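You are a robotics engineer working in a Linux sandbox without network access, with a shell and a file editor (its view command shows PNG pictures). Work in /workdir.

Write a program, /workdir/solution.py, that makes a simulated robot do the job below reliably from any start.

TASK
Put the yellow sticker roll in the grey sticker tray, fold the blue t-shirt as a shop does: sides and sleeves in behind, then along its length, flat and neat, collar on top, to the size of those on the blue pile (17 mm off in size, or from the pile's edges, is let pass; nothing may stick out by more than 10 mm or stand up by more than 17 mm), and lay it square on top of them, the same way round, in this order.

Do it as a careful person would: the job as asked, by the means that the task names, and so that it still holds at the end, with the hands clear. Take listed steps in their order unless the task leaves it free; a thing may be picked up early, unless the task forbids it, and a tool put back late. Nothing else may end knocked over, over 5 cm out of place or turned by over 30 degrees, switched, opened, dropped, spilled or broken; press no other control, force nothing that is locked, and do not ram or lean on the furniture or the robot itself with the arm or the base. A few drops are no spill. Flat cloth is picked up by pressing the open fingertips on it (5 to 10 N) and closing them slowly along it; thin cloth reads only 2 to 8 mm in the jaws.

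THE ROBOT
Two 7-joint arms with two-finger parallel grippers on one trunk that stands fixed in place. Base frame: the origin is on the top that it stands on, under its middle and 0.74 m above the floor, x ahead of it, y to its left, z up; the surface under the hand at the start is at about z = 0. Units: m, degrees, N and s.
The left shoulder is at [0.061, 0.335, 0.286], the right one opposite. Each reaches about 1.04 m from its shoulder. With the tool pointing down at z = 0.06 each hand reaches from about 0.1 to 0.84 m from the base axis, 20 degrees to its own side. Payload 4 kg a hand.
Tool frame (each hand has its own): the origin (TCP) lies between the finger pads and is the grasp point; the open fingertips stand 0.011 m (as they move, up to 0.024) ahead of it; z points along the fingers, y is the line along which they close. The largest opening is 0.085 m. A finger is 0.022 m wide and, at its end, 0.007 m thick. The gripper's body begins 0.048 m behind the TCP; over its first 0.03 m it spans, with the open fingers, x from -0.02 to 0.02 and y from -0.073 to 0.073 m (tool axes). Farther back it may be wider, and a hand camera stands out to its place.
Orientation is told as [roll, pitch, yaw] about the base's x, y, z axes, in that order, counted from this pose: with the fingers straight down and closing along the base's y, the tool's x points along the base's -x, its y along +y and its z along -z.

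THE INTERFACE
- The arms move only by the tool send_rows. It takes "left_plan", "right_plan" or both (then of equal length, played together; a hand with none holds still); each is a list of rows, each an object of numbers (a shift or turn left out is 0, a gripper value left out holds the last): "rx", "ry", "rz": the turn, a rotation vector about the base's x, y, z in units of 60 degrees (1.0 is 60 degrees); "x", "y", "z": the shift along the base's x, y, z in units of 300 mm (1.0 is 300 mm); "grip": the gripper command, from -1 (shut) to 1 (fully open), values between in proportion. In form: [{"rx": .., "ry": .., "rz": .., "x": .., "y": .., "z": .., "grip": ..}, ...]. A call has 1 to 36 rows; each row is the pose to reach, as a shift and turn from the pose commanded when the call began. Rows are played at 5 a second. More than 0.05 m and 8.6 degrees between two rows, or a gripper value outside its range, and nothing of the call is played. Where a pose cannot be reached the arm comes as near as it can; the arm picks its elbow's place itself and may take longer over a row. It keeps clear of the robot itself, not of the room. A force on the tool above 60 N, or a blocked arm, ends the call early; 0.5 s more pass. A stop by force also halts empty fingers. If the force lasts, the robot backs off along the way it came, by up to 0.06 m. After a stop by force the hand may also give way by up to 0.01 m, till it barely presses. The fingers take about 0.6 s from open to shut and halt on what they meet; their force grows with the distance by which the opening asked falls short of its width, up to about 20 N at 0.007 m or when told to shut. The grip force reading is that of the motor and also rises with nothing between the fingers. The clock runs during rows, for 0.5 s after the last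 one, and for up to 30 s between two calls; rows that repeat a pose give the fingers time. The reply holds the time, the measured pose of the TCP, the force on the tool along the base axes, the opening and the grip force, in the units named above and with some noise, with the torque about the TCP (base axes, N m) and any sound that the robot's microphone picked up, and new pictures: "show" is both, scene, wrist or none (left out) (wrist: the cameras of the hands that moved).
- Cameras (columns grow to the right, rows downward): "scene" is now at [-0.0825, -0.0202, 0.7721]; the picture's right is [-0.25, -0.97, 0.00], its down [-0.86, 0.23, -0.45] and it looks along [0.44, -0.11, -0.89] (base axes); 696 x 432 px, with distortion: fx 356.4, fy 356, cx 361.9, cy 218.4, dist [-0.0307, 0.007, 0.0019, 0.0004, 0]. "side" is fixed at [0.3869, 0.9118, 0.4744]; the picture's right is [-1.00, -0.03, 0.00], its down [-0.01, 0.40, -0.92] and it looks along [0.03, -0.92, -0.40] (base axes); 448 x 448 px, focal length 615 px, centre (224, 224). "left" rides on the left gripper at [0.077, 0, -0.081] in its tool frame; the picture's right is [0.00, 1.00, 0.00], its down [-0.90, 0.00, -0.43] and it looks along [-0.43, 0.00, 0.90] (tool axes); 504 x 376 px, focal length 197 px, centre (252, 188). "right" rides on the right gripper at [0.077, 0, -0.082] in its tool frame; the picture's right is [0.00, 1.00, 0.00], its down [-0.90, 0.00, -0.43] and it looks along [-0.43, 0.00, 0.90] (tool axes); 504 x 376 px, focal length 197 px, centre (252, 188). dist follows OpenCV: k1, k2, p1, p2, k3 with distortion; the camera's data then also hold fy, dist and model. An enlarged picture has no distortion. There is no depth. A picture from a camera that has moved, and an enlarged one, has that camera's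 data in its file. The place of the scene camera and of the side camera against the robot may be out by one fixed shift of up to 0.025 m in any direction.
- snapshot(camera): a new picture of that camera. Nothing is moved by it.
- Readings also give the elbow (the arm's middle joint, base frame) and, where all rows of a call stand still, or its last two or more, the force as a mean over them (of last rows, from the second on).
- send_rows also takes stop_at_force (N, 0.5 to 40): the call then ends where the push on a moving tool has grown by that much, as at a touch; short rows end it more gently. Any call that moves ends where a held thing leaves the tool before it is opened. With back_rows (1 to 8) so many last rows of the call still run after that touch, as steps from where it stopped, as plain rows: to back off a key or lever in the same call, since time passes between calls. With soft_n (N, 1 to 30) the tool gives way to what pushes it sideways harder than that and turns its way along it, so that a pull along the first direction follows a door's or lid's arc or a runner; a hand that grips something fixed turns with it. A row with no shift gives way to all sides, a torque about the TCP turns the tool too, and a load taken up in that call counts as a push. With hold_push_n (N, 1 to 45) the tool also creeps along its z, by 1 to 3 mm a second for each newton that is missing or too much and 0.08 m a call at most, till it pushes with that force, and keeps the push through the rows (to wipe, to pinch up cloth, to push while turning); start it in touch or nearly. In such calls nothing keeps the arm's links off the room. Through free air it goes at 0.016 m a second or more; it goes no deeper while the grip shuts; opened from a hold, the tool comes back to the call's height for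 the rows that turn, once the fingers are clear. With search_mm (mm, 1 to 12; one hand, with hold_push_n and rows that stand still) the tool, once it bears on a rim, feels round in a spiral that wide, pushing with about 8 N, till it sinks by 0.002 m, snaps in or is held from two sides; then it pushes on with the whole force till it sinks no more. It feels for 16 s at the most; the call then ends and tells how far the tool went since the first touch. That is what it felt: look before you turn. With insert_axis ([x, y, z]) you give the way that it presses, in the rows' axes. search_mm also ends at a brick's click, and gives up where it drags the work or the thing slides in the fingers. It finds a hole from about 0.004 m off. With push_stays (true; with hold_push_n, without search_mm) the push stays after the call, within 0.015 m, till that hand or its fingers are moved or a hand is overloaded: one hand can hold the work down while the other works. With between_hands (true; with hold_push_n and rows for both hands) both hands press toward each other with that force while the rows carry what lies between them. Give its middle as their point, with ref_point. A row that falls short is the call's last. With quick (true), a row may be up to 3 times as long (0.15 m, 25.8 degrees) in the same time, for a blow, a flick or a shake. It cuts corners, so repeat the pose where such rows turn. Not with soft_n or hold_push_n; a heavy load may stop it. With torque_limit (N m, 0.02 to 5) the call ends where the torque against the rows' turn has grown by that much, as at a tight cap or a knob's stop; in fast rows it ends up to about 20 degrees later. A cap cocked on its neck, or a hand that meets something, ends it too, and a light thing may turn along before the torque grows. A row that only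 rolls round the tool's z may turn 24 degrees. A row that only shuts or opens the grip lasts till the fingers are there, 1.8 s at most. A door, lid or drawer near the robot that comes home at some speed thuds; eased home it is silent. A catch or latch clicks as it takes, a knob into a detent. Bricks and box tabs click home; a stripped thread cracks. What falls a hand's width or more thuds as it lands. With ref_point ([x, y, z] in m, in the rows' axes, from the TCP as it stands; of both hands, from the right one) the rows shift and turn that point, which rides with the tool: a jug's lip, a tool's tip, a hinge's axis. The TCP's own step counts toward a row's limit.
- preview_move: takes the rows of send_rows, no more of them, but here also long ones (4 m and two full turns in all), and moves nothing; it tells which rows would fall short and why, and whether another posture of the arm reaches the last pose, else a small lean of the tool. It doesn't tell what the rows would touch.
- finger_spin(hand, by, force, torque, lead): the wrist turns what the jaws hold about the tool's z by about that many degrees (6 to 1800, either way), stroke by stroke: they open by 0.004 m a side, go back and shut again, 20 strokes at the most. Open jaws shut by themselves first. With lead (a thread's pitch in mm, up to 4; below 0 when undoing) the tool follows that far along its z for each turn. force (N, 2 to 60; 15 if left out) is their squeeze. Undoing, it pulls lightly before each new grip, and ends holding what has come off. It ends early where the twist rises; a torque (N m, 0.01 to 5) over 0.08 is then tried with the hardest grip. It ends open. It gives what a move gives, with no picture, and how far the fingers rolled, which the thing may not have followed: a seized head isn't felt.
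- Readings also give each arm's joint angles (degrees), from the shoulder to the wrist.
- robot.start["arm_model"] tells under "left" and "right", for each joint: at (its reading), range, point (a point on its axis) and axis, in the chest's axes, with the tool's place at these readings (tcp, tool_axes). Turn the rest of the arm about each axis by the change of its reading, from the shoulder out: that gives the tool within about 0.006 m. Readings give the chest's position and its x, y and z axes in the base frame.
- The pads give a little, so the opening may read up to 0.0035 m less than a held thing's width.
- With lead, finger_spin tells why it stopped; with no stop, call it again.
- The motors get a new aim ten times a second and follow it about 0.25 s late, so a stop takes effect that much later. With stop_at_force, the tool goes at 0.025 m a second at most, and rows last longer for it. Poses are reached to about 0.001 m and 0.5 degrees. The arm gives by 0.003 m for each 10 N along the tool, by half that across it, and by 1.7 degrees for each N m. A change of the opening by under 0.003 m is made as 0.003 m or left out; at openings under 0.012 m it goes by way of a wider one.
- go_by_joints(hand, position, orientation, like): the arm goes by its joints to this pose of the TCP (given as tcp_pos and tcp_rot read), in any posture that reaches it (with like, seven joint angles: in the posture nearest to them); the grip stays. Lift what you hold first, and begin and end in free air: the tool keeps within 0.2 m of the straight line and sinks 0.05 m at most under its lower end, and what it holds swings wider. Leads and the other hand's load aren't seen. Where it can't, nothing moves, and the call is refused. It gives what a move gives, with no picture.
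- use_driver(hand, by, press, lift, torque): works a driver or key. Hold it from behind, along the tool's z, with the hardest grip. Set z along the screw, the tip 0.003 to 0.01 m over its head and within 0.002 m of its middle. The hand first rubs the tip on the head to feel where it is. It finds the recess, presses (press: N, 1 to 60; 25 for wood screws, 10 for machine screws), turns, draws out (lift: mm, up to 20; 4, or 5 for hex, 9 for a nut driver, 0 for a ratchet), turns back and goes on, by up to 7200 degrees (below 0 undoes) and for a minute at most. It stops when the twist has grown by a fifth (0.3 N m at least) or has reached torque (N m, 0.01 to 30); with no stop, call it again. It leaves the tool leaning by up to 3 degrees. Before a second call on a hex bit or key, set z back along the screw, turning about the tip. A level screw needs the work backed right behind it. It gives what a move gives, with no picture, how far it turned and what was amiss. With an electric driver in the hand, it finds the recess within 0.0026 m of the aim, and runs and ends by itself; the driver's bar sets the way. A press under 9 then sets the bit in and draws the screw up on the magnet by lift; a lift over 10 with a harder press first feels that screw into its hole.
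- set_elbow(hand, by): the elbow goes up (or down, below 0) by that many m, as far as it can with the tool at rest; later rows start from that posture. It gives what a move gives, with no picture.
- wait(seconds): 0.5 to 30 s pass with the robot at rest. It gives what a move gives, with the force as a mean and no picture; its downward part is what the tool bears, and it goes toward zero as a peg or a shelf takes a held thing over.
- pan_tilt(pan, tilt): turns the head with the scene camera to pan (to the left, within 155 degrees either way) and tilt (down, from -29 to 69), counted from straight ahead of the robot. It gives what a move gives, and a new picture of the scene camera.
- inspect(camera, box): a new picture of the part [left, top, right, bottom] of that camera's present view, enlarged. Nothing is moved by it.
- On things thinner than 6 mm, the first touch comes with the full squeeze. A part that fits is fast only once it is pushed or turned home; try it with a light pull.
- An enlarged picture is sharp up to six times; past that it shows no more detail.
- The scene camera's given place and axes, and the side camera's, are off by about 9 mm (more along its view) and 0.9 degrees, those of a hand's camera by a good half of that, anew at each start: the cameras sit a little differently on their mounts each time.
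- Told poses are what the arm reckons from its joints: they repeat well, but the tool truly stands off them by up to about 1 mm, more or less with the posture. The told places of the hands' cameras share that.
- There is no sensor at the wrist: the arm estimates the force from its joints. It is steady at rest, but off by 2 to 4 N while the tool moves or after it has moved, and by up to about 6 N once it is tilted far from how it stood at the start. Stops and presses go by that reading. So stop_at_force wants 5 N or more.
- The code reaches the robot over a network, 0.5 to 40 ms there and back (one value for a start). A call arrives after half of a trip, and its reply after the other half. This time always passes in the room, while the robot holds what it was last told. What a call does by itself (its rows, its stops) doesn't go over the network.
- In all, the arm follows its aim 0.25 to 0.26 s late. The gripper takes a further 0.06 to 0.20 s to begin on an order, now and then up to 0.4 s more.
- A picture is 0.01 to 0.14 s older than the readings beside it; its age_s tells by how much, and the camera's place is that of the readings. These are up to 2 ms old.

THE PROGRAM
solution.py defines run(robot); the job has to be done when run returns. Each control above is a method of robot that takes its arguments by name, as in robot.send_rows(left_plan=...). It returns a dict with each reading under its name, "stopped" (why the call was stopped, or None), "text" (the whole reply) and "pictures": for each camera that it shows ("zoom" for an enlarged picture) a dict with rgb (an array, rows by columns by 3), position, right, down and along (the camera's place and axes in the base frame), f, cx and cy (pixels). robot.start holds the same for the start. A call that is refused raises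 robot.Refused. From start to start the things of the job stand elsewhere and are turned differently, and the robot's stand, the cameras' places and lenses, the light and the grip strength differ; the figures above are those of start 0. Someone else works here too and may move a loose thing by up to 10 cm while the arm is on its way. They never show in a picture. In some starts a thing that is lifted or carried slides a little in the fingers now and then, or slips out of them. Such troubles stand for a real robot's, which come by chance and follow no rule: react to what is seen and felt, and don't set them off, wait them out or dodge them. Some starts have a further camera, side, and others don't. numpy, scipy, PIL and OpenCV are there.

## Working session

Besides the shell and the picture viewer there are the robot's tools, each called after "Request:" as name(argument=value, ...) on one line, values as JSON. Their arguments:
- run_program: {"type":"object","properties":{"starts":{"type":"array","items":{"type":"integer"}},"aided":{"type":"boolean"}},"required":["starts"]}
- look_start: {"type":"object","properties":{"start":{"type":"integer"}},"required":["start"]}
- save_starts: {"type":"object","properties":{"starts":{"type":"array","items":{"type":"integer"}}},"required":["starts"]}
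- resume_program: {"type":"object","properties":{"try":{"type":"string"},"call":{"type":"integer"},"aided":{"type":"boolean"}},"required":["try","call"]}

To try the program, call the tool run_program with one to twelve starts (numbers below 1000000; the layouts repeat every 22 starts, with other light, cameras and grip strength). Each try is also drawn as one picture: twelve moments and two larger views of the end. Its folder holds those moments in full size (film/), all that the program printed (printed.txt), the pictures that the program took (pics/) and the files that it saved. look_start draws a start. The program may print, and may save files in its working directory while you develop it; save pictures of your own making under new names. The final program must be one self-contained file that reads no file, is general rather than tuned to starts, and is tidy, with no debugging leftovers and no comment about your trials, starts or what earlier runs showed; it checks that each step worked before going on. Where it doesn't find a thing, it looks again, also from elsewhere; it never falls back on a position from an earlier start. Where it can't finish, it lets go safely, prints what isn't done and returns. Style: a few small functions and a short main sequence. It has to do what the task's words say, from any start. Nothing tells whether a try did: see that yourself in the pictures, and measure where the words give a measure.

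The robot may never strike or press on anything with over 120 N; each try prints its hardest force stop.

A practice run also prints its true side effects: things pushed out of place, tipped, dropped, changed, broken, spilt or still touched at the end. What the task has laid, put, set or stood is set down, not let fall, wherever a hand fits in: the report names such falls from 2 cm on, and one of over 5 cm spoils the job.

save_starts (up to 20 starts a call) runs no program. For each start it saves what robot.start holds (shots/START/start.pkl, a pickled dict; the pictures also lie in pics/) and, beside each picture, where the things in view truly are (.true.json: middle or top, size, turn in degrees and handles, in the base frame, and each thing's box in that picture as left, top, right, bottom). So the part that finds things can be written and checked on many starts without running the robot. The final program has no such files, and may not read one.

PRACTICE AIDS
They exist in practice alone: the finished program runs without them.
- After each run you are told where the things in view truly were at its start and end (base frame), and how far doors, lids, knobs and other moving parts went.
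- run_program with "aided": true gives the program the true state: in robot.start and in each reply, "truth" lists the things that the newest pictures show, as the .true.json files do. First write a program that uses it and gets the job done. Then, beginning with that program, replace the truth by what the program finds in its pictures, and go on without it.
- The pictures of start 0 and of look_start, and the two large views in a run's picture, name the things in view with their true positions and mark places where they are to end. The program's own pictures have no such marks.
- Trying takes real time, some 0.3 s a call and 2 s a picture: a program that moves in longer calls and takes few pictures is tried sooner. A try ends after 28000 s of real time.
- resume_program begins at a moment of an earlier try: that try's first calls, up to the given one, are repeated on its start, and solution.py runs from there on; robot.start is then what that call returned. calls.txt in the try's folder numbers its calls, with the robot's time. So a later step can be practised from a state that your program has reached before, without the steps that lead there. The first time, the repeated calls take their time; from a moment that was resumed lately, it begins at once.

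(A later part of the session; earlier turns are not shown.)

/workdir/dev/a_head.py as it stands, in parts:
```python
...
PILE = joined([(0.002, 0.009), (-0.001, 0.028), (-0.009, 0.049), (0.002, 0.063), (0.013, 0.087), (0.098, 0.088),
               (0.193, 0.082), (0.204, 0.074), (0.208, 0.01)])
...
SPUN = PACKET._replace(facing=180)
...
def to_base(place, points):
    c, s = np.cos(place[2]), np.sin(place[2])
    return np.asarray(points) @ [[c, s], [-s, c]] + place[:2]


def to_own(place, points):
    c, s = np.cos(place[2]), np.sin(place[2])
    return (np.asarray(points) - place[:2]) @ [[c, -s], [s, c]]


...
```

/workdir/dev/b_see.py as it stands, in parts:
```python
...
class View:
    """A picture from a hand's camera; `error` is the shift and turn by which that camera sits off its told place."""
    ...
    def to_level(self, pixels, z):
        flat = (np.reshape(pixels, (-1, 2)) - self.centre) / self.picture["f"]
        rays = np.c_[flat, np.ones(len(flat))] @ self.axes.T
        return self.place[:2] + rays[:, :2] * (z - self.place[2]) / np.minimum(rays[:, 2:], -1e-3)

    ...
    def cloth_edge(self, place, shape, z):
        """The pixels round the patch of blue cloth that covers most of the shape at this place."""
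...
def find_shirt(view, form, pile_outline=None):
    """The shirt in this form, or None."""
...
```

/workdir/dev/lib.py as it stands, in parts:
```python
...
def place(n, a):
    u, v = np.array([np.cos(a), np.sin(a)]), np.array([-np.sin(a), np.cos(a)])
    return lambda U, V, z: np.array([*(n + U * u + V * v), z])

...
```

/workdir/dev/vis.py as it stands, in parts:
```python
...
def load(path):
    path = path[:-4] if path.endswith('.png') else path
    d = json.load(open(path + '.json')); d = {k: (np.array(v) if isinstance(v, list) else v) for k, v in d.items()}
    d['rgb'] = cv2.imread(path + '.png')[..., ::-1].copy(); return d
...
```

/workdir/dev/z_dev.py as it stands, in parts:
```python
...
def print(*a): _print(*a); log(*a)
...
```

View /workdir/pics/o.png

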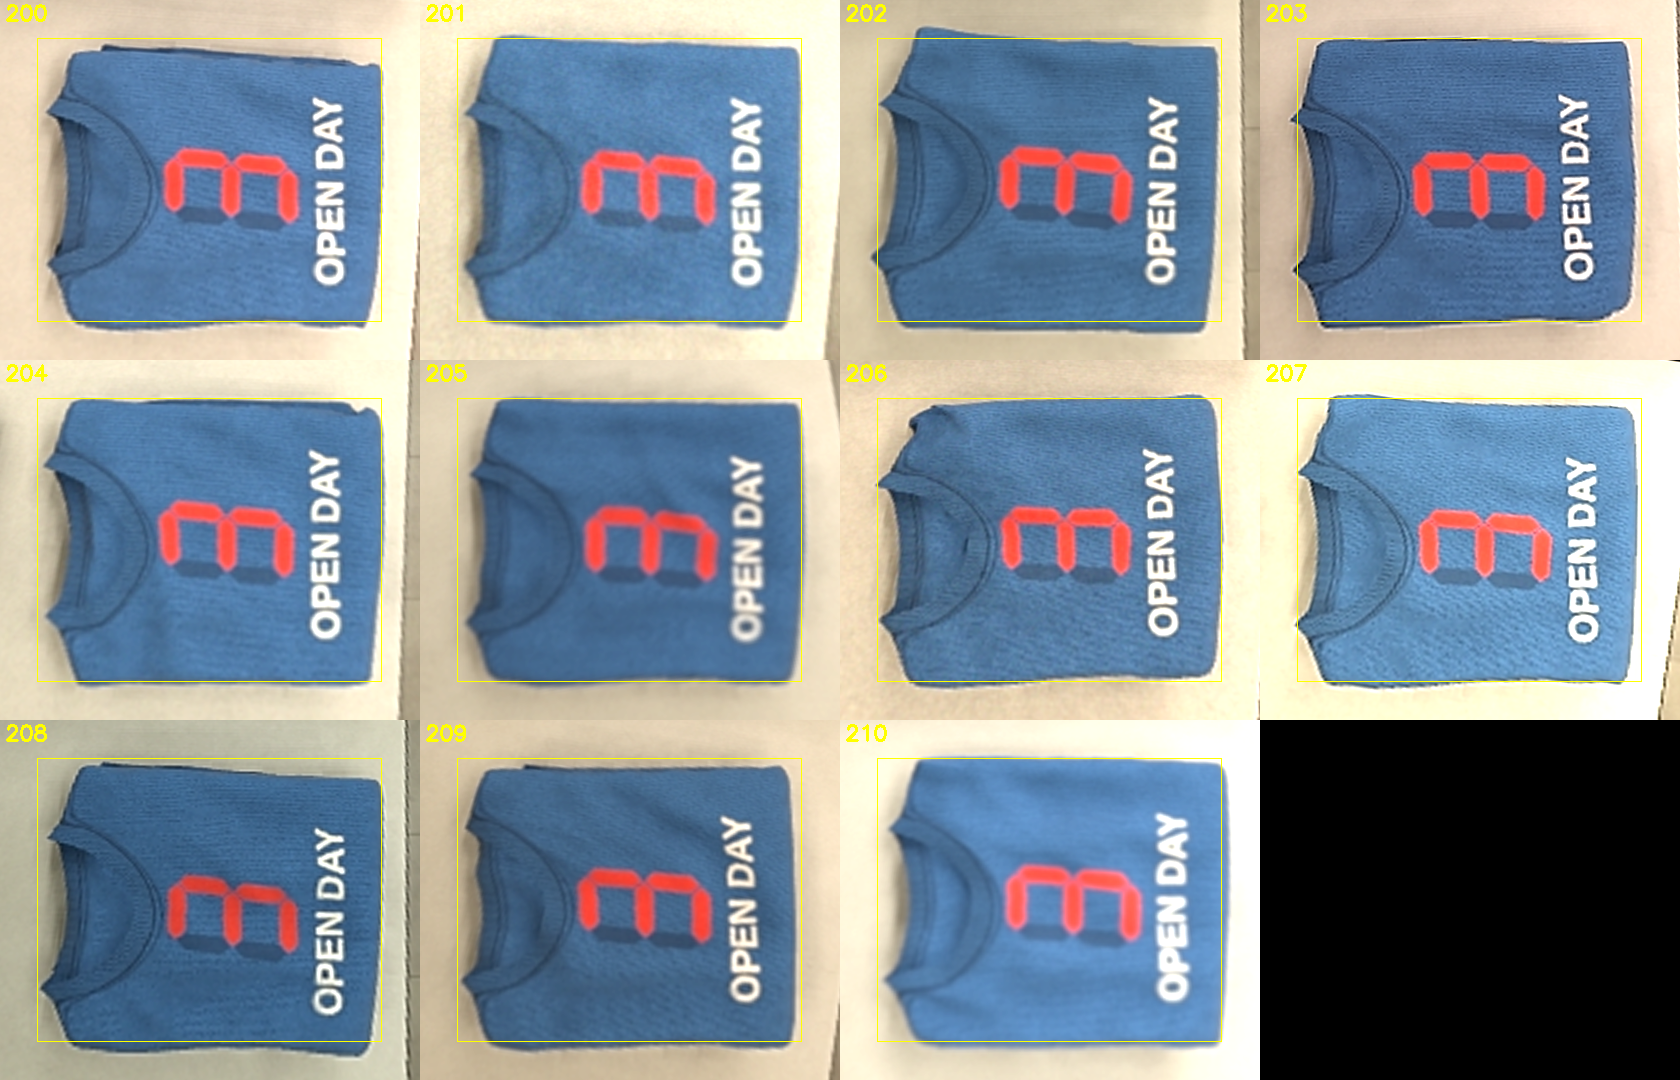

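```bash
cd /workdir; grep -h PILETRUE runs/034_start122/log.txt | cut -c1-600; grep -h TRUTH runs/034_start122/log.txt | tail -1; ls runs/037_start206/film; python3 - <<'E'
import json,glob
f=sorted(glob.glob('/workdir/shots/*/pics/*scene.true.json')+glob.glob('/workdir/shots/*/*scene.true.json'))[:1]
print(f); print(open(f[0]).read()[:2500])
E
```

```text
  PILETRUE {"name": "folded blue t-shirt", "centre": [0.44, 0.256, 0.031], "size": [0.189, 0.229, 0.021], "yaw": 89.0, "tilt": 0, "foot_top_z": [0.021, 0.042]}
  PILETRUE {"name": "folded blue t-shirt", "centre": [0.441, 0.266, 0.01], "size": [0.189, 0.229, 0.021], "yaw": 87.0, "tilt": 0, "foot_top_z": [-0.002, 0.022]}
  TRUTH top 0.069 neck [341,255,43] corners [[351,171,64],[547,160,46],[553,343,49],[354,352,64]] hem [[361,240,49],[362,293,51]]
00_0s.png
01_23s.png
02_37s.png
03_59s.png
04_76s.png
05_90s.png
06_110s.png
07_123s.png
08_148s.png
09_182s.png
10_203s.png
11_235s.png
['/workdir/shots/0/pics/000_scene.true.json']
{"time_s": 0.0, "things": [{"name": "yellow sticker roll", "centre": [0.539, 0.252, 0.054], "size": [0.052, 0.052, 0.024], "yaw": 94.0, "tilt": 0, "foot_top_z": [0.042, 0.066], "box": [176, 137, 201, 160]}, {"name": "day tray", "top": [0.266, 0.289, 0.004], "size": [0.124, 0.094], "yaw": 103.0}, {"name": "blue t-shirt", "centre": [0.389, -0.1, 0.002], "corners": [[0.274, 0.152, 0.003], [0.274, -0.352, 0.003], [0.62, -0.266, 0.002], [0.62, 0.067, 0.002]], "top_z": 0.008, "own_corners": [[0.62, 0.067, 0.002], [0.62, -0.266, 0.002], [0.274, -0.352, 0.003], [0.274, 0.152, 0.003]], "lies_open": 1.0, "neck": [0.186, -0.1, 0.002], "box": [242, 102, 454, 265]}, {"name": "folded blue t-shirt", "centre": [0.513, 0.246, 0.031], "size": [0.189, 0.229, 0.021], "yaw": 95.0, "tilt": 0, "foot_top_z": [0.021, 0.042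], "box": [157, 122, 238, 204]}, {"name": "folded blue t-shirt", "centre": [0.511, 0.251, 0.01], "size": [0.189, 0.229, 0.021], "yaw": 93.0, "tilt": 0, "foot_top_z": [-0.002, 0.022], "box": [162, 129, 236, 207]}, {"name": "pliers", "centre": [0.27, 0.588, 0.068], "size": [0.173, 0.04, 0.016], "yaw": 170.0, "tilt": 1, "foot_top_z": [0.058, 0.077], "handles": [[0.309, 0.573, 0.067]], "box": [25, 242, 36, 271]}, {"name": "grey sticker tray", "centre": [0.266, 0.289, 0.011], "size": [0.13, 0.1, 0.022], "yaw": 103.0, "tilt": 0, "foot_top_z": [0.0, 0.022], "box": [150, 229, 219, 290]}]}
```

View /workdir/runs/037_start206/film.png

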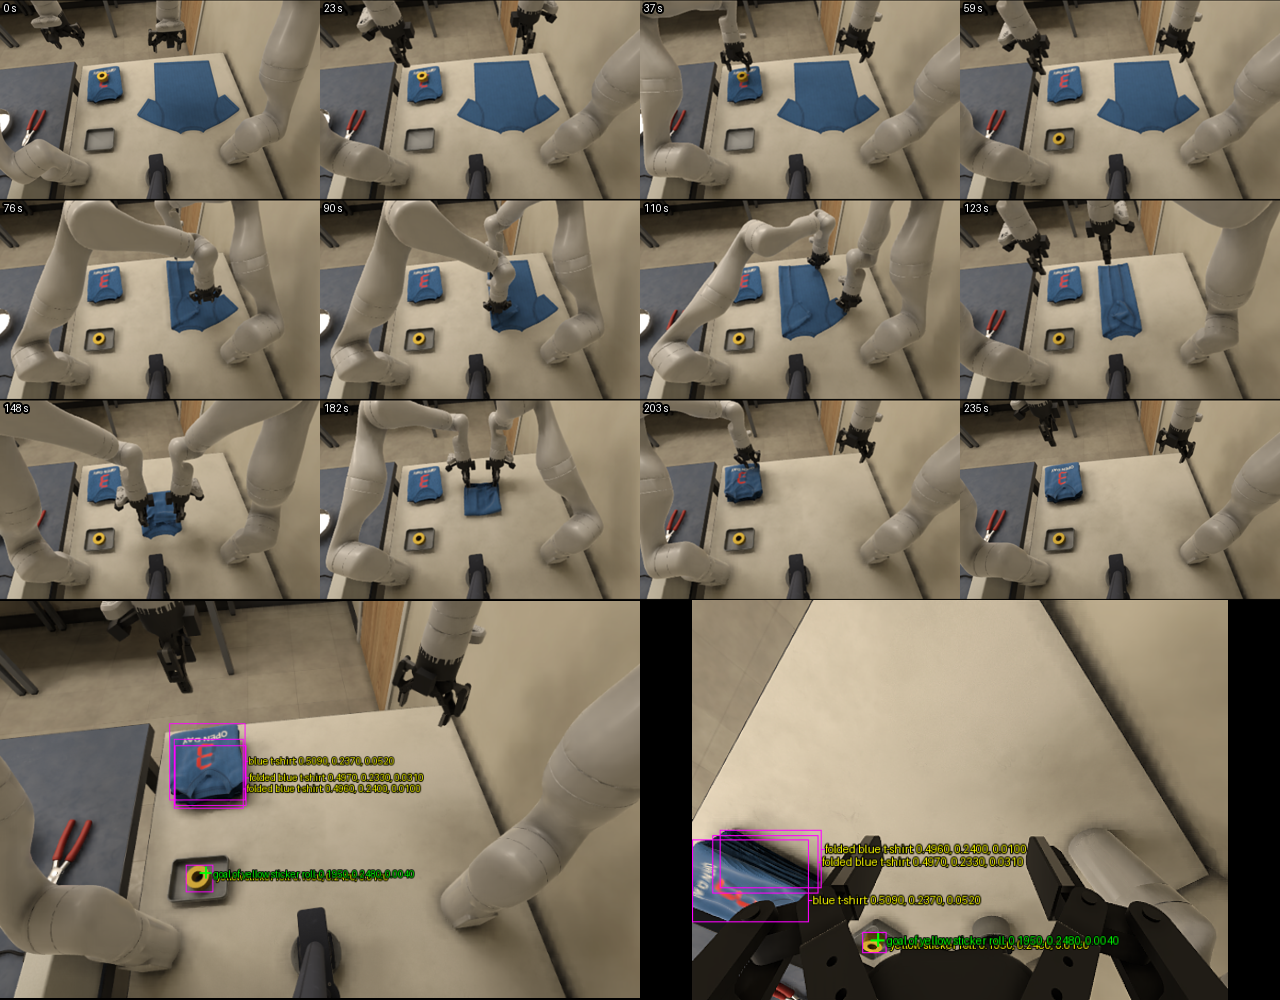

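Request:
run_program(starts=[211,212,213,214,215,216,217,218,219,220,221])

```text
start 211: the program ran to its end; ended at 236 s after 103 calls; force stops 0; side effects: none; picture: runs/038_start211/film.png
truly, at the start (base frame, m): yellow sticker roll middle [0.472, 0.183, 0.054], turned 83.0 degrees; day tray top [0.201, 0.229, 0.004], turned 56.0 degrees; blue t-shirt middle [0.332, -0.202, 0.002], its own corners (two of the hem, then the upper outer ends) [[0.549, -0.017, 0.002], [0.576, -0.348, 0.002], [0.238, -0.462, 0.003], [0.197, 0.041, 0.003]], the middle of its top edge [0.13, -0.218, 0.002], 100% lying open; folded blue t-shirt middle [0.445, 0.181, 0.031], turned 84.0 degrees; folded blue t-shirt middle [0.447, 0.195, 0.01], turned 81.0 degrees; grey sticker tray middle [0.201, 0.229, 0.011], turned 56.0 degrees; pliers middle [0.22, 0.538, 0.068], turned 170.0 degrees
truly, at the end (base frame, m): yellow sticker roll middle [0.197, 0.233, 0.016], turned 67.0 degrees; day tray top [0.201, 0.229, 0.004], turned 56.0 degrees; blue t-shirt middle [0.454, 0.182, 0.052], its own corners (two of the hem, then the upper outer ends) [[0.356, 0.166, 0.051], [0.363, 0.224, 0.051], [0.427, 0.145, 0.051], [0.438, 0.23, 0.06]], the middle of its top edge [0.345, 0.192, 0.049], 27% lying open; folded blue t-shirt middle [0.445, 0.181, 0.031], turned 84.0 degrees; folded blue t-shirt middle [0.447, 0.195, 0.01], turned 81.0 degrees; grey sticker tray middle [0.201, 0.229, 0.011], turned 56.0 degrees

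start 212: the program ran to its end; ended at 234 s after 103 calls; force stops 0; side effects: none; picture: runs/038_start212/film.png
truly, at the start (base frame, m): yellow sticker roll middle [0.532, 0.209, 0.054], turned 99.0 degrees; day tray top [0.187, 0.202, 0.004], turned 88.0 degrees; blue t-shirt middle [0.383, -0.181, 0.002], its own corners (two of the hem, then the upper outer ends) [[0.615, -0.015, 0.002], [0.614, -0.348, 0.002], [0.267, -0.433, 0.003], [0.269, 0.072, 0.003]], the middle of its top edge [0.18, -0.18, 0.002], 100% lying open; folded blue t-shirt middle [0.507, 0.2, 0.031], turned 100.0 degrees; folded blue t-shirt middle [0.505, 0.202, 0.01], turned 97.0 degrees; grey sticker tray middle [0.187, 0.202, 0.011], turned 88.0 degrees; pliers middle [0.27, 0.538, 0.068], turned 170.0 degrees
truly, at the end (base frame, m): yellow sticker roll middle [0.188, 0.203, 0.016], turned 66.0 degrees; day tray top [0.187, 0.202, 0.004], turned 88.0 degrees; blue t-shirt middle [0.515, 0.2, 0.053], its own corners (two of the hem, then the upper outer ends) [[0.433, 0.165, 0.051], [0.427, 0.218, 0.052], [0.478, 0.165, 0.05], [0.482, 0.254, 0.055]], the middle of its top edge [0.406, 0.181, 0.043], 27% lying open; folded blue t-shirt middle [0.507, 0.2, 0.031], turned 100.0 degrees; folded blue t-shirt middle [0.505, 0.202, 0.01], turned 97.0 degrees

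start 213: the program ran to its end; ended at 227 s after 103 calls; force stops 0; side effects: none; picture: runs/038_start213/film.png
truly, at the start (base frame, m): yellow sticker roll middle [0.478, 0.268, 0.054], turned 93.0 degrees; day tray top [0.239, 0.23, 0.004], turned 89.0 degrees; blue t-shirt middle [0.361, -0.143, 0.002], its own corners (two of the hem, then the upper outer ends) [[0.576, 0.043, 0.002], [0.607, -0.288, 0.002], [0.271, -0.404, 0.005], [0.224, 0.097, 0.003]], the middle of its top edge [0.159, -0.162, 0.002], 100% lying open; folded blue t-shirt middle [0.452, 0.261, 0.031], turned 94.0 degrees; folded blue t-shirt middle [0.45, 0.268, 0.01], turned 92.0 degrees; pliers middle [0.22, 0.588, 0.068], turned 170.0 degrees; grey sticker tray middle [0.239, 0.23, 0.011], turned 89.0 degrees
truly, at the end (base frame, m): yellow sticker roll middle [0.237, 0.229, 0.016], turned 72.0 degrees; day tray top [0.239, 0.23, 0.004], turned 89.0 degrees; blue t-shirt middle [0.466, 0.26, 0.052], its own corners (two of the hem, then the upper outer ends) [[0.377, 0.241, 0.05], [0.375, 0.29, 0.05], [0.432, 0.208, 0.052], [0.442, 0.312, 0.055]], the middle of its top edge [0.352, 0.251, 0.043], 28% lying open; folded blue t-shirt middle [0.452, 0.261, 0.031], turned 94.0 degrees; folded blue t-shirt middle [0.45, 0.268, 0.01], turned 92.0 degrees; grey sticker tray middle [0.239, 0.23, 0.011], turned 89.0 degrees

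start 214: the program ran to its end; ended at 236 s after 104 calls; force stops 0; side effects: none; picture: runs/038_start214/film.png
truly, at the start (base frame, m): yellow sticker roll middle [0.492, 0.276, 0.054], turned 87.0 degrees; day tray top [0.242, 0.299, 0.004], turned 93.0 degrees; blue t-shirt middle [0.372, -0.153, 0.002], its own corners (two of the hem, then the upper outer ends) [[0.601, 0.016, 0.002], [0.605, -0.317, 0.002], [0.26, -0.407, 0.003], [0.255, 0.098, 0.004]], the middle of its top edge [0.169, -0.156, 0.002], 100% lying open; folded blue t-shirt middle [0.465, 0.272, 0.031], turned 89.0 degrees; folded blue t-shirt middle [0.467, 0.282, 0.01], turned 86.0 degrees; grey sticker tray middle [0.242, 0.299, 0.011], turned 93.0 degrees; pliers middle [0.22, 0.588, 0.068], turned 170.0 degrees
truly, at the end (base frame, m): yellow sticker roll middle [0.242, 0.302, 0.016], turned 85.0 degrees; day tray top [0.242, 0.299, 0.004], turned 93.0 degrees; blue t-shirt middle [0.474, 0.266, 0.052], its own corners (two of the hem, then the upper outer ends) [[0.378, 0.241, 0.052], [0.389, 0.293, 0.055], [0.439, 0.206, 0.051], [0.445, 0.321, 0.056]], the middle of its top edge [0.365, 0.279, 0.043], 26% lying open; folded blue t-shirt middle [0.465, 0.272, 0.031], turned 89.0 degrees; folded blue t-shirt middle [0.467, 0.282, 0.01], turned 86.0 degrees; grey sticker tray middle [0.242, 0.299, 0.011], turned 93.0 degrees

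start 215: the program ran to its end; ended at 233 s after 104 calls; force stops 0; side effects: none; picture: runs/038_start215/film.png
truly, at the start (base frame, m): yellow sticker roll middle [0.516, 0.202, 0.054], turned 93.0 degrees; day tray top [0.185, 0.144, 0.004], turned 99.0 degrees; blue t-shirt middle [0.383, -0.196, 0.002], its own corners (two of the hem, then the upper outer ends) [[0.601, -0.012, 0.002], [0.627, -0.344, 0.002], [0.288, -0.457, 0.003], [0.249, 0.046, 0.003]], the middle of its top edge [0.181, -0.212, 0.002], 100% lying open; folded blue t-shirt middle [0.491, 0.196, 0.031], turned 95.0 degrees; folded blue t-shirt middle [0.489, 0.201, 0.01], turned 92.0 degrees
truly, at the end (base frame, m): yellow sticker roll middle [0.185, 0.144, 0.016], turned 52.0 degrees; day tray top [0.185, 0.144, 0.004], turned 99.0 degrees; blue t-shirt middle [0.502, 0.197, 0.052], its own corners (two of the hem, then the upper outer ends) [[0.408, 0.171, 0.052], [0.408, 0.222, 0.051], [0.467, 0.153, 0.053], [0.474, 0.249, 0.055]], the middle of its top edge [0.393, 0.185, 0.044], 27% lying open; folded blue t-shirt middle [0.491, 0.195, 0.031], turned 95.0 degrees; folded blue t-shirt middle [0.489, 0.201, 0.01], turned 92.0 degrees; grey sticker tray middle [0.185, 0.144, 0.011], turned 99.0 degrees

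start 216: the program ran to its end; ended at 234 s after 104 calls; force stops 0; side effects: none; picture: runs/038_start216/film.png
truly, at the start (base frame, m): yellow sticker roll middle [0.479, 0.265, 0.054], turned 93.0 degrees; day tray top [0.191, 0.307, 0.004], turned 92.0 degrees; blue t-shirt middle [0.331, -0.152, 0.002], its own corners (two of the hem, then the upper outer ends) [[0.551, 0.03, 0.002], [0.573, -0.303, 0.002], [0.234, -0.412, 0.003], [0.199, 0.092, 0.003]], the middle of its top edge [0.129, -0.166, 0.002], 100% lying open; folded blue t-shirt middle [0.453, 0.259, 0.031], turned 95.0 degrees; folded blue t-shirt middle [0.451, 0.265, 0.01], turned 92.0 degrees; grey sticker tray middle [0.191, 0.307, 0.011], turned 92.0 degrees; pliers middle [0.22, 0.588, 0.068], turned 170.0 degrees
truly, at the end (base frame, m): yellow sticker roll middle [0.186, 0.312, 0.016], turned 93.0 degrees; day tray top [0.191, 0.307, 0.004], turned 92.0 degrees; blue t-shirt middle [0.46, 0.256, 0.052], its own corners (two of the hem, then the upper outer ends) [[0.369, 0.228, 0.051], [0.364, 0.29, 0.051], [0.434, 0.212, 0.051], [0.436, 0.304, 0.057]], the middle of its top edge [0.35, 0.258, 0.044], 27% lying open; folded blue t-shirt middle [0.454, 0.259, 0.031], turned 95.0 degrees; folded blue t-shirt middle [0.451, 0.265, 0.01], turned 92.0 degrees; grey sticker tray middle [0.191, 0.307, 0.011], turned 92.0 degrees

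start 217: the program ran to its end; ended at 233 s after 103 calls; force stops 0; side effects: none; picture: runs/038_start217/film.png
truly, at the start (base frame, m): yellow sticker roll middle [0.47, 0.233, 0.054], turned 95.0 degrees; day tray top [0.1, 0.146, 0.004], turned 121.0 degrees; blue t-shirt middle [0.336, -0.173, 0.002], its own corners (two of the hem, then the upper outer ends) [[0.563, 0.0, 0.002], [0.572, -0.333, 0.002], [0.228, -0.429, 0.003], [0.214, 0.076, 0.003]], the middle of its top edge [0.133, -0.179, 0.002], 100% lying open; folded blue t-shirt middle [0.444, 0.226, 0.031], turned 96.0 degrees; folded blue t-shirt middle [0.442, 0.231, 0.01], turned 93.0 degrees; grey sticker tray middle [0.1, 0.146, 0.011], turned 121.0 degrees
truly, at the end (base frame, m): yellow sticker roll middle [0.096, 0.15, 0.016], turned 29.0 degrees; day tray top [0.098, 0.147, 0.004], turned 121.0 degrees; blue t-shirt middle [0.458, 0.23, 0.051], its own corners (two of the hem, then the upper outer ends) [[0.371, 0.196, 0.055], [0.371, 0.262, 0.05], [0.431, 0.181, 0.052], [0.424, 0.279, 0.056]], the middle of its top edge [0.347, 0.214, 0.044], 28% lying open; folded blue t-shirt middle [0.444, 0.226, 0.031], turned 96.0 degrees; folded blue t-shirt middle [0.442, 0.231, 0.01], turned 93.0 degrees

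start 218: the program ran to its end; ended at 234 s after 103 calls; force stops 0; side effects: none; picture: runs/038_start218/film.png
truly, at the start (base frame, m): yellow sticker roll middle [0.478, 0.238, 0.054], turned 95.0 degrees; day tray top [0.188, 0.313, 0.004], turned 98.0 degrees; blue t-shirt middle [0.362, -0.145, 0.002], its own corners (two of the hem, then the upper outer ends) [[0.586, 0.032, 0.002], [0.601, -0.301, 0.002], [0.259, -0.403, 0.003], [0.236, 0.102, 0.003]], the middle of its top edge [0.159, -0.154, 0.002], 100% lying open; folded blue t-shirt middle [0.452, 0.23, 0.031], turned 96.0 degrees; folded blue t-shirt middle [0.45, 0.235, 0.01], turned 94.0 degrees; grey sticker tray middle [0.188, 0.313, 0.011], turned 98.0 degrees; pliers middle [0.22, 0.588, 0.068], turned 170.0 degrees
truly, at the end (base frame, m): yellow sticker roll middle [0.184, 0.317, 0.016], turned 98.0 degrees; day tray top [0.188, 0.313, 0.004], turned 98.0 degrees; blue t-shirt middle [0.468, 0.233, 0.052], its own corners (two of the hem, then the upper outer ends) [[0.38, 0.196, 0.051], [0.375, 0.264, 0.05], [0.44, 0.188, 0.052], [0.434, 0.282, 0.056]], the middle of its top edge [0.355, 0.218, 0.043], 29% lying open; folded blue t-shirt middle [0.452, 0.23, 0.031], turned 96.0 degrees; folded blue t-shirt middle [0.45, 0.235, 0.01], turned 94.0 degrees; grey sticker tray middle [0.188, 0.313, 0.011], turned 98.0 degrees

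start 219: the program ran to its end; ended at 233 s after 103 calls; force stops 0; side effects: none; picture: runs/038_start219/film.png
truly, at the start (base frame, m): yellow sticker roll middle [0.528, 0.282, 0.054], turned 85.0 degrees; day tray top [0.241, 0.247, 0.004], turned 117.0 degrees; blue t-shirt middle [0.397, -0.128, 0.002], its own corners (two of the hem, then the upper outer ends) [[0.624, 0.045, 0.002], [0.633, -0.288, 0.002], [0.289, -0.384, 0.003], [0.275, 0.121, 0.003]], the middle of its top edge [0.194, -0.134, 0.002], 100% lying open; folded blue t-shirt middle [0.501, 0.279, 0.031], turned 86.0 degrees; folded blue t-shirt middle [0.503, 0.291, 0.01], turned 83.0 degrees; grey sticker tray middle [0.241, 0.247, 0.011], turned 117.0 degrees
truly, at the end (base frame, m): yellow sticker roll middle [0.241, 0.247, 0.016], turned 67.0 degrees; day tray top [0.241, 0.247, 0.004], turned 117.0 degrees; blue t-shirt middle [0.509, 0.281, 0.052], its own corners (two of the hem, then the upper outer ends) [[0.415, 0.253, 0.052], [0.424, 0.316, 0.054], [0.466, 0.235, 0.053], [0.479, 0.331, 0.057]], the middle of its top edge [0.398, 0.283, 0.043], 28% lying open; folded blue t-shirt middle [0.501, 0.279, 0.031], turned 86.0 degrees; folded blue t-shirt middle [0.503, 0.291, 0.01], turned 83.0 degrees; grey sticker tray middle [0.241, 0.247, 0.011], turned 117.0 degrees

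start 220: the program ran to its end; ended at 231 s after 103 calls; force stops 0; side effects: none; picture: runs/038_start220/film.png
truly, at the start (base frame, m): yellow sticker roll middle [0.539, 0.252, 0.054], turned 94.0 degrees; day tray top [0.266, 0.289, 0.004], turned 103.0 degrees; blue t-shirt middle [0.389, -0.1, 0.002], its own corners (two of the hem, then the upper outer ends) [[0.62, 0.067, 0.002], [0.62, -0.266, 0.002], [0.274, -0.352, 0.003], [0.274, 0.152, 0.003]], the middle of its top edge [0.186, -0.1, 0.002], 100% lying open; folded blue t-shirt middle [0.513, 0.246, 0.031], turned 95.0 degrees; folded blue t-shirt middle [0.511, 0.251, 0.01], turned 93.0 degrees; grey sticker tray middle [0.266, 0.289, 0.011], turned 103.0 degrees
truly, at the end (base frame, m): yellow sticker roll middle [0.267, 0.289, 0.016], turned 92.0 degrees; day tray top [0.266, 0.289, 0.004], turned 103.0 degrees; blue t-shirt middle [0.525, 0.248, 0.052], its own corners (two of the hem, then the upper outer ends) [[0.433, 0.207, 0.055], [0.433, 0.275, 0.05], [0.501, 0.2, 0.051], [0.496, 0.297, 0.055]], the middle of its top edge [0.413, 0.228, 0.044], 28% lying open; folded blue t-shirt middle [0.513, 0.246, 0.031], turned 95.0 degrees; folded blue t-shirt middle [0.511, 0.251, 0.01], turned 93.0 degrees; grey sticker tray middle [0.266, 0.289, 0.011], turned 103.0 degrees

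start 221: the program ran to its end; ended at 231 s after 104 calls; force stops 0; side effects: none; picture: runs/038_start221/film.png
truly, at the start (base frame, m): yellow sticker roll middle [0.475, 0.289, 0.054], turned 96.0 degrees; day tray top [0.227, 0.338, 0.004], turned 99.0 degrees; blue t-shirt middle [0.372, -0.134, 0.002], its own corners (two of the hem, then the upper outer ends) [[0.596, 0.042, 0.002], [0.61, -0.29, 0.002], [0.268, -0.391, 0.003], [0.246, 0.113, 0.003]], the middle of its top edge [0.169, -0.143, 0.002], 100% lying open; folded blue t-shirt middle [0.449, 0.281, 0.031], turned 98.0 degrees; folded blue t-shirt middle [0.447, 0.285, 0.01], turned 95.0 degrees; grey sticker tray middle [0.227, 0.338, 0.011], turned 99.0 degrees; pliers middle [0.22, 0.588, 0.068], turned 170.0 degrees
truly, at the end (base frame, m): yellow sticker roll middle [0.228, 0.341, 0.016], turned 105.0 degrees; day tray top [0.227, 0.338, 0.004], turned 99.0 degrees; blue t-shirt middle [0.456, 0.283, 0.053], its own corners (two of the hem, then the upper outer ends) [[0.368, 0.247, 0.052], [0.362, 0.304, 0.051], [0.432, 0.223, 0.052], [0.423, 0.337, 0.057]], the middle of its top edge [0.348, 0.268, 0.043], 26% lying open; folded blue t-shirt middle [0.449, 0.281, 0.031], turned 98.0 degrees; folded blue t-shirt middle [0.447, 0.285, 0.01], turned 95.0 degrees; grey sticker tray middle [0.227, 0.338, 0.011], turned 99.0 degrees
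```

```bash
cd /workdir; cat runs/038_start*/printed.txt; python3 dev/rejob.py 038; python3 dev/ortho.py 038 211 212 213 214 215 216 217 218 219 220 221; tail -4 runs/038_start211/calls.txt | cut -c1-200; for d in runs/03[78]_start*; do n=$(wc -l < $d/calls.txt); echo -n "${d##*start}:$n "; done
```

```text
211 misfit 0.0006 pile mid [0.444 0.184] -6.0 0.042 L 0.2278 hw 0.0942 over [-3 -2  3  1]
212 misfit 0.0005 pile mid [0.508 0.202] 9.6 0.043 L 0.2360 hw 0.0889 over [-1 -4  1 -5]
213 misfit 0.0007 pile mid [0.451 0.263] 4.9 0.042 L 0.2333 hw 0.0918 over [-3  3  5 -4]
214 misfit 0.0008 pile mid [0.467 0.276] -1.7 0.043 L 0.2301 hw 0.0902 over [ 0 -2  4 -4]
215 misfit 0.0005 pile mid [0.492 0.198] 4.6 0.044 L 0.2302 hw 0.0920 over [-5  0  1  0]
216 misfit 0.0006 pile mid [0.455 0.263] 4.5 0.043 L 0.2297 hw 0.0951 over [ 3 -5 12  5]
217 misfit 0.0004 pile mid [0.446 0.23 ] 5.7 0.042 L 0.2324 hw 0.0935 over [-7  4  2  0]
218 misfit 0.0005 pile mid [0.453 0.233] 6.2 0.045 L 0.2330 hw 0.0945 over [-4  3  4  4]
219 misfit 0.0005 pile mid [0.501 0.282] -3.3 0.045 L 0.2331 hw 0.0939 over [ 0 -1  6  2]
220 misfit 0.0005 pile mid [0.513 0.249] 5.7 0.043 L 0.2327 hw 0.0935 over [-3  1  2  1]
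221 misfit 0.0005 pile mid [0.451 0.284] 7.2 0.044 L 0.2324 hw 0.0890 over [-2 -4 -1 -4]
100 230.3 s send_rows
101 231.8 s send_rows
102 232.7 s send_rows
103 236.0 s send_rows
200:104 201:103 202:104 203:103 204:104 205:104 206:103 207:103 208:103 209:104 210:103 211:103 212:103 213:103 214:104 215:104 216:104 217:103 218:103 219:103 220:103 221:104 
```

View /workdir/pics/o.png

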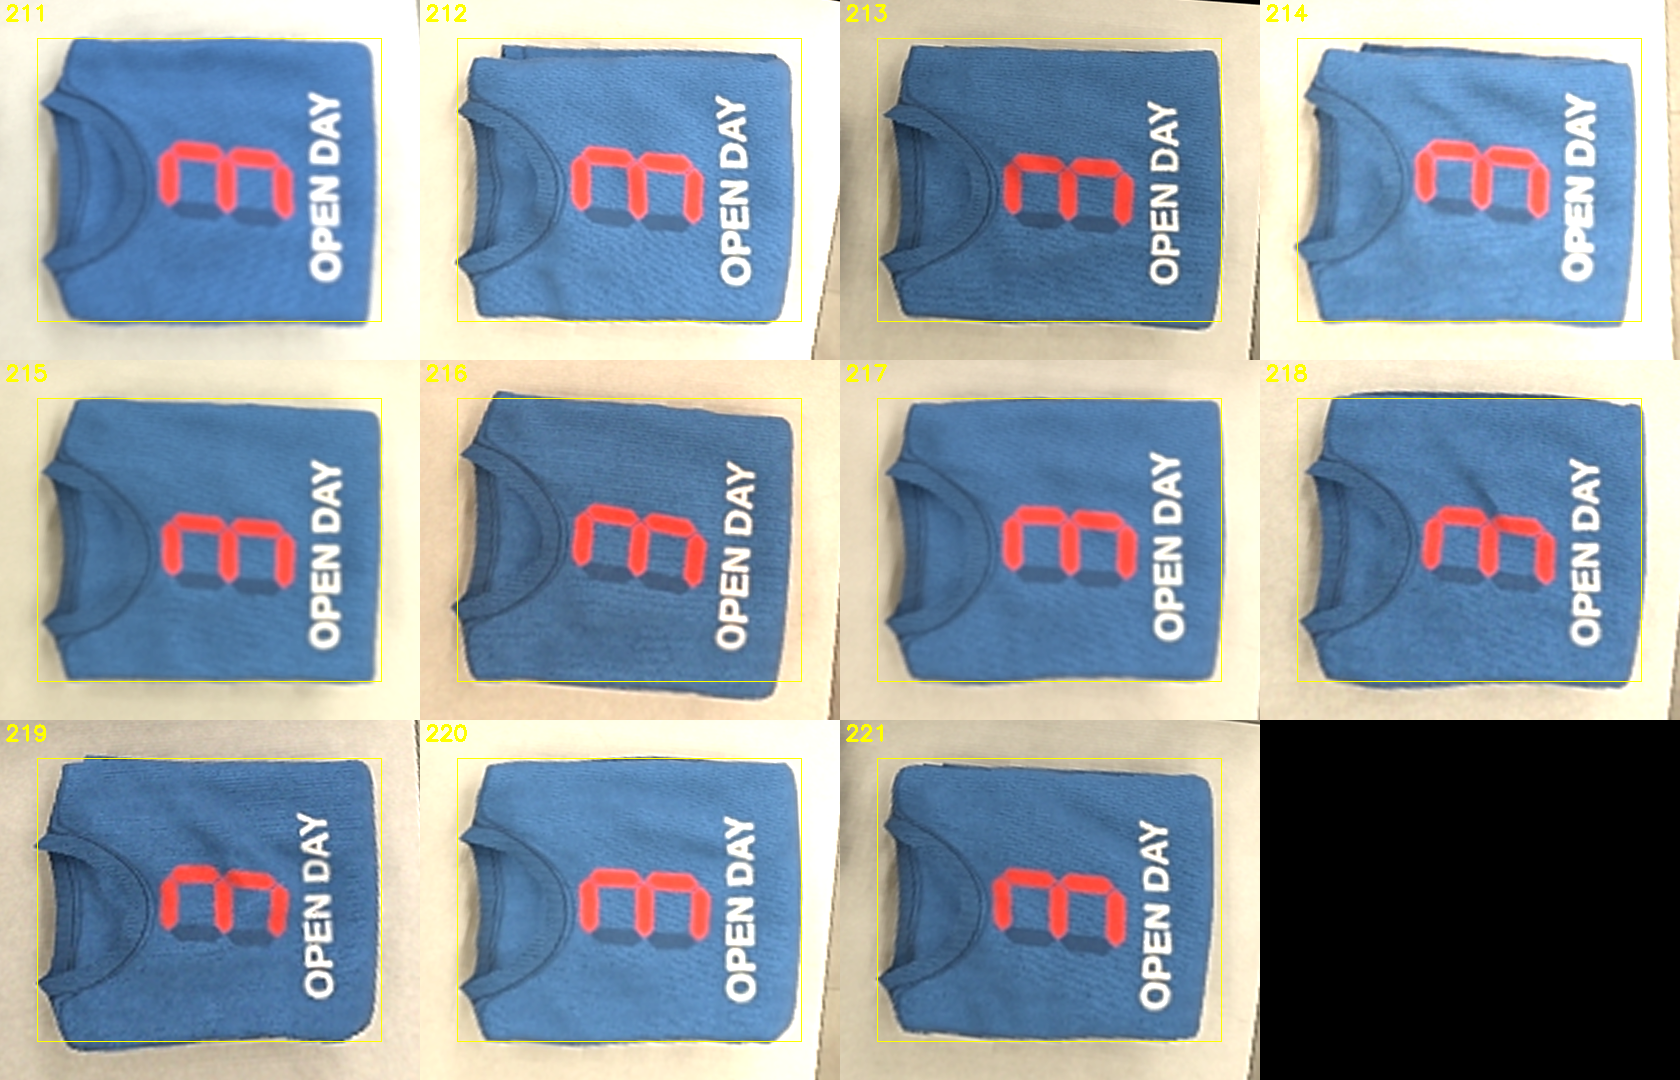

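```bash
cd /workdir; cat > dev/t7.py <<'E'
#!/usr/bin/env python3
# turn of the laid shirt against the pile (found), from the last left picture
import sys,glob,json,pickle,cv2,numpy as np,re
G={}; exec(open('/workdir/dev/a_head.py').read()+open('/workdir/dev/b_see.py').read(),G); globals().update(G)
def pic(f):
    c=json.load(open(f[:-4]+'.json')); c={k:np.array(v) if isinstance(v,list) else v for k,v in c.items()}; c['rgb']=cv2.imread(f)[...,::-1]; return c
def slope(e,axis,sel):
    p=e[sel]; return np.degrees(np.arctan(np.polyfit(p[:,axis],p[:,1-axis],1)[0]))*(1 if axis==0 else -1)
def angles(e):
    L=e[:,0].max(); mid=(e[:,0]>0.04)&(e[:,0]<L-0.03)
    return [slope(e,0,mid&(e[:,1]>0)),slope(e,0,mid&(e[:,1]<0)),slope(e,1,(e[:,0]>0.15)&(abs(e[:,1])<0.07))]
for run in sys.argv[1:]:
  R=[]
  for d in sorted(glob.glob(f'/workdir/runs/{run}_start*'),key=lambda d:int(d.split('start')[-1])):
    J=pickle.load(open(d+'/job.pkl','rb')); Lf,Rf=sorted(glob.glob(d+'/pics/*_left.png')),sorted(glob.glob(d+'/pics/*_right.png'))
    v=View(pic(Lf[-1]),J['error']['left']); e=to_own(J['pile'],v.to_level(v.cloth_edge(J['pile'],PILE,J['pile_top']),J['pile_top']+0.01))
    a=angles(e); sp=None
    for f in Rf[::-1][:2]:
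        c=pic(f)
        if c['position'][2]>0.3: sp=find_shirt(View(c,J['error']['right']),SPUN,to_base(J['pile'],PILE)); break
    b=angles(to_own(sp.place,sp.outline))
    R.append([*a,*b,np.degrees(J['pile'][2]),np.degrees(sp.place[2]),1000*np.ptp(e[:,1]),1000*np.ptp(e[:,0]),500*(e[:,1].max()+e[:,1].min())])
    print(d[-3:],np.round(R[-1],1).tolist())
  print(run,'mean',np.round(np.mean(R,0),1).tolist(),'sd',np.round(np.std(R,0),1).tolist()); pickle.dump(R,open(f'/tmp/ang{run}.pkl','wb'))
E
python3 dev/t7.py 025 026 034 037 038
```

```text
t88 [0.3, 2.2, 1.5, 0.5, -0.1, 0.8, 5.9, 175.2, 188.8, 228.2, -3.4]
t89 [3.1, 2.8, 2.9, -0.1, -0.1, 1.0, 7.4, 175.2, 190.0, 231.3, 0.8]
t90 [0.3, 0.5, 1.1, 0.1, -0.4, 0.6, 4.0, 174.4, 188.9, 228.6, -2.0]
t91 [-2.4, 1.4, -1.2, 0.4, -0.2, 2.2, 5.6, 175.5, 194.0, 224.2, 3.0]
t92 [-2.9, -0.1, -1.5, -1.0, 0.7, 0.9, -0.8, 175.3, 190.8, 228.5, -1.7]
t93 [1.1, 3.6, 1.0, 0.3, -0.4, 0.5, -2.1, 174.2, 191.8, 229.9, -2.7]
t94 [-3.4, -1.0, -2.3, -0.2, 0.6, 1.4, 2.2, 174.1, 188.2, 226.5, -4.0]
t95 [0.2, 0.3, -0.0, 0.5, -0.6, 1.3, -9.7, 175.0, 190.3, 221.8, 2.5]
t96 [-0.3, -0.7, 0.5, 0.1, -0.2, 3.9, 4.0, 177.2, 188.2, 222.2, -2.7]
t97 [1.4, 2.2, -1.2, 0.5, -2.1, 1.3, 8.3, 174.7, 189.4, 227.4, -2.1]
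t98 [0.0, 1.6, -0.8, 0.4, 0.2, 2.3, -0.1, 175.7, 190.6, 225.6, -0.4]
t99 [1.7, 2.7, 2.3, -0.3, 0.2, 1.4, 8.1, 174.3, 192.6, 230.0, -2.5]
025 mean [-0.1, 1.3, 0.2, 0.1, -0.2, 1.5, 2.7, 175.1, 190.3, 227.0, -1.3] sd [1.9, 1.4, 1.6, 0.4, 0.7, 0.9, 5.0, 0.8, 1.7, 2.9, 2.2]
110 [0.9, 2.5, 0.4, -0.3, 0.3, -0.2, 5.6, 174.9, 192.8, 224.1, -1.3]
111 [0.8, 3.8, 0.6, -0.2, 0.2, 2.1, 7.6, 174.5, 197.9, 230.8, 0.3]
112 [-4.6, -2.7, -3.6, -0.7, 0.9, 2.4, 4.3, 175.2, 207.5, 231.8, -0.7]
113 [0.8, 2.6, 0.4, -0.8, 0.2, 1.2, 5.5, 174.3, 189.9, 232.0, -1.8]
114 [-1.5, 2.4, -2.6, -1.1, 1.0, 2.9, -0.5, 174.6, 196.6, 228.9, 0.4]
115 [-1.9, 1.6, -0.4, -0.5, 0.1, 1.3, -1.6, 175.4, 195.5, 228.6, 1.5]
116 [-1.6, 3.8, 2.2, -0.3, 0.7, 0.3, 2.3, 175.0, 197.6, 231.3, 0.3]
117 [1.4, 1.6, 2.6, -0.3, -1.2, 2.8, -9.9, 176.2, 194.9, 225.0, -2.5]
118 [-2.0, 2.0, 0.4, -0.6, 0.9, 1.0, 4.0, 174.5, 199.0, 230.3, 0.5]
119 [-0.8, 2.5, -1.3, -0.9, 0.7, 1.6, 8.7, 176.0, 198.0, 227.8, -4.5]
120 [0.7, 3.3, 0.1, -0.5, 0.5, 2.0, -0.4, 174.2, 196.4, 226.5, -1.5]
121 [1.6, 2.6, 1.0, 0.0, -0.0, 1.0, 8.2, 173.9, 192.7, 228.8, 0.8]
026 mean [-0.5, 2.2, -0.0, -0.5, 0.3, 1.5, 2.8, 174.9, 196.6, 228.8, -0.7] sd [1.8, 1.6, 1.7, 0.3, 0.6, 0.9, 5.1, 0.7, 4.2, 2.5, 1.6]
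122 [-3.0, 0.2, -0.8, -1.1, 0.9, 1.7, -0.3, 174.4, 194.2, 224.6, -0.1]
123 [-2.3, -0.8, -0.6, -0.5, 0.7, 1.2, -5.9, 174.4, 190.6, 225.1, 2.9]
124 [-1.0, 0.4, -1.4, -0.6, 0.7, 0.9, 9.6, 175.2, 196.0, 227.1, -3.4]
125 [-3.2, -1.8, -2.6, -0.3, -1.0, 1.3, 4.2, 174.0, 191.4, 228.6, -5.8]
126 [-0.8, 1.6, 0.7, -2.7, 1.1, 2.4, -1.3, 175.5, 191.4, 227.7, -2.9]
127 [-2.2, -0.9, -2.0, -0.4, 0.4, -0.3, 4.6, 173.8, 194.2, 228.1, -5.0]
128 [-3.4, 1.5, -0.2, -1.0, 0.5, 1.5, 5.1, 174.2, 193.8, 225.6, 0.2]
129 [1.0, 2.9, 0.2, -1.1, 0.2, 2.1, 5.8, 174.7, 192.2, 223.8, -2.8]
130 [-0.7, -1.0, -1.0, 0.0, -0.1, -0.5, 6.0, 174.9, 190.6, 225.1, -3.3]
131 [-1.6, 0.5, -1.0, 0.6, -0.6, 1.4, -3.4, 173.8, 194.8, 228.1, -2.0]
132 [-2.7, -1.4, -0.5, -1.3, 1.0, 2.2, 5.3, 174.9, 197.9, 226.8, -0.7]
133 [-4.4, -3.0, -2.3, -0.4, 0.4, 2.1, 7.7, 174.6, 197.9, 229.8, -4.8]
034 mean [-2.0, -0.1, -1.0, -0.7, 0.4, 1.3, 3.1, 174.5, 193.8, 226.7, -2.3] sd [1.4, 1.6, 1.0, 0.8, 0.6, 0.9, 4.5, 0.5, 2.5, 1.8, 2.4]
200 [-3.5, 1.7, -1.6, -0.6, -0.3, 2.2, 3.9, 173.6, 189.7, 222.6, -5.1]
201 [-2.1, -0.0, -0.9, -1.1, 1.2, 1.5, 5.6, 175.0, 194.7, 222.5, -0.9]
202 [-3.7, -1.0, -1.9, -1.8, 0.5, 4.8, -0.7, 175.3, 203.8, 229.5, 0.2]
203 [-1.2, 2.3, 0.7, -1.1, 0.5, 0.9, -1.8, 175.3, 193.1, 227.6, -2.0]
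204 [-0.3, -0.6, -2.5, -0.8, 0.6, 1.2, 1.8, 173.7, 192.1, 225.9, -1.7]
205 [-1.1, 1.3, -1.0, -0.9, 0.9, 4.1, -9.6, 176.0, 191.9, 224.4, -1.1]
206 [1.5, 2.8, 0.2, -0.9, 1.2, 2.6, 3.9, 175.6, 196.3, 229.4, -0.6]
207 [-2.2, 2.2, -1.1, -0.7, 0.7, 1.4, 8.7, 175.1, 196.0, 226.0, -0.4]
208 [-4.0, -0.1, -2.1, -1.1, 0.7, 1.7, 0.0, 174.6, 194.0, 226.1, -5.6]
209 [0.2, 1.4, 1.3, -0.0, -1.2, -0.7, 7.9, 174.3, 190.3, 221.3, -5.0]
210 [-1.2, 0.6, -1.2, -1.0, 0.8, 1.9, -0.2, 174.0, 194.4, 228.2, -1.2]
037 mean [-1.6, 0.9, -0.9, -0.9, 0.5, 2.0, 1.8, 174.8, 194.2, 225.8, -2.1] sd [1.7, 1.2, 1.1, 0.4, 0.7, 1.4, 4.9, 0.8, 3.6, 2.7, 2.0]
211 [-0.1, 0.3, -0.5, -0.7, 0.9, 2.8, -6.0, 174.4, 192.2, 223.2, -1.1]
212 [-1.1, -1.2, -0.4, -0.4, -0.5, 2.4, 9.6, 172.5, 185.7, 223.2, -3.0]
213 [-1.6, -1.5, 0.2, -0.9, 0.4, 1.1, 4.9, 173.4, 189.8, 227.6, -4.8]
214 [-4.0, -1.1, -1.1, 0.1, -1.2, 0.2, -1.7, 174.4, 188.7, 226.1, -3.9]
215 [-2.4, -0.5, -1.5, -0.8, 1.3, 2.5, 4.6, 174.0, 189.9, 223.4, -0.3]
216 [-5.0, -4.4, -2.5, -0.6, 0.1, 2.1, 4.5, 174.2, 205.4, 226.0, -3.6]
217 [-0.0, 1.5, -0.9, -0.6, 0.5, 2.5, 5.7, 174.5, 191.4, 224.9, -0.8]
218 [-2.0, 0.9, -1.7, -0.8, 0.8, 1.5, 6.2, 174.8, 197.1, 228.0, 0.3]
219 [-0.8, 2.8, 0.5, -0.4, 0.3, 1.0, -3.3, 174.6, 196.3, 226.9, -2.0]
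220 [-0.2, 1.0, -0.0, -0.6, 0.4, 2.4, 5.7, 174.5, 192.0, 226.6, -0.5]
221 [-2.4, -0.5, -2.5, -1.0, 0.3, 1.6, 7.2, 174.4, 184.1, 221.1, -1.4]
038 mean [-1.8, -0.3, -0.9, -0.6, 0.3, 1.8, 3.4, 174.1, 192.1, 225.2, -1.9] sd [1.5, 1.8, 1.0, 0.3, 0.6, 0.8, 4.6, 0.6, 5.6, 2.1, 1.6]
```

```bash
cd /workdir; cmp solution.py dev/final_v2.py && cat > solution.py <<'E'
def run(robot):
    for t in robot.snapshot(camera="scene").get("truth") or []:
        if t["name"] == "blue t-shirt":
            print("top_z", t["top_z"], "corners", t["corners"])
E
cat solution.py
```

```text
def run(robot):
    for t in robot.snapshot(camera="scene").get("truth") or []:
        if t["name"] == "blue t-shirt":
            print("top_z", t["top_z"], "corners", t["corners"])
```

Request:
resume_program(try="runs/038_start216", call=104, aided=true)

```text
start 216: the program ran to its end; ended at 234 s after 1 calls; force stops 0; side effects: none; picture: runs/039_start216/film.png
truly, at the start (base frame, m): yellow sticker roll middle [0.479, 0.265, 0.054], turned 93.0 degrees; day tray top [0.191, 0.307, 0.004], turned 92.0 degrees; blue t-shirt middle [0.331, -0.152, 0.002], its own corners (two of the hem, then the upper outer ends) [[0.551, 0.03, 0.002], [0.573, -0.303, 0.002], [0.234, -0.412, 0.003], [0.199, 0.092, 0.003]], the middle of its top edge [0.129, -0.166, 0.002], 100% lying open; folded blue t-shirt middle [0.453, 0.259, 0.031], turned 95.0 degrees; folded blue t-shirt middle [0.451, 0.265, 0.01], turned 92.0 degrees; grey sticker tray middle [0.191, 0.307, 0.011], turned 92.0 degrees; pliers middle [0.22, 0.588, 0.068], turned 170.0 degrees
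truly, at the end (base frame, m): yellow sticker roll middle [0.186, 0.312, 0.016], turned 93.0 degrees; day tray top [0.191, 0.307, 0.004], turned 92.0 degrees; blue t-shirt middle [0.46, 0.256, 0.052], its own corners (two of the hem, then the upper outer ends) [[0.369, 0.228, 0.051], [0.364, 0.29, 0.051], [0.434, 0.212, 0.051], [0.436, 0.304, 0.057]], the middle of its top edge [0.35, 0.258, 0.044], 27% lying open; folded blue t-shirt middle [0.454, 0.259, 0.031], turned 95.0 degrees; folded blue t-shirt middle [0.451, 0.265, 0.01], turned 92.0 degrees; grey sticker tray middle [0.191, 0.307, 0.011], turned 92.0 degrees
top_z 0.07 corners [[0.361, 0.351, 0.063], [0.363, 0.163, 0.064], [0.561, 0.164, 0.045], [0.552, 0.348, 0.058]]
```

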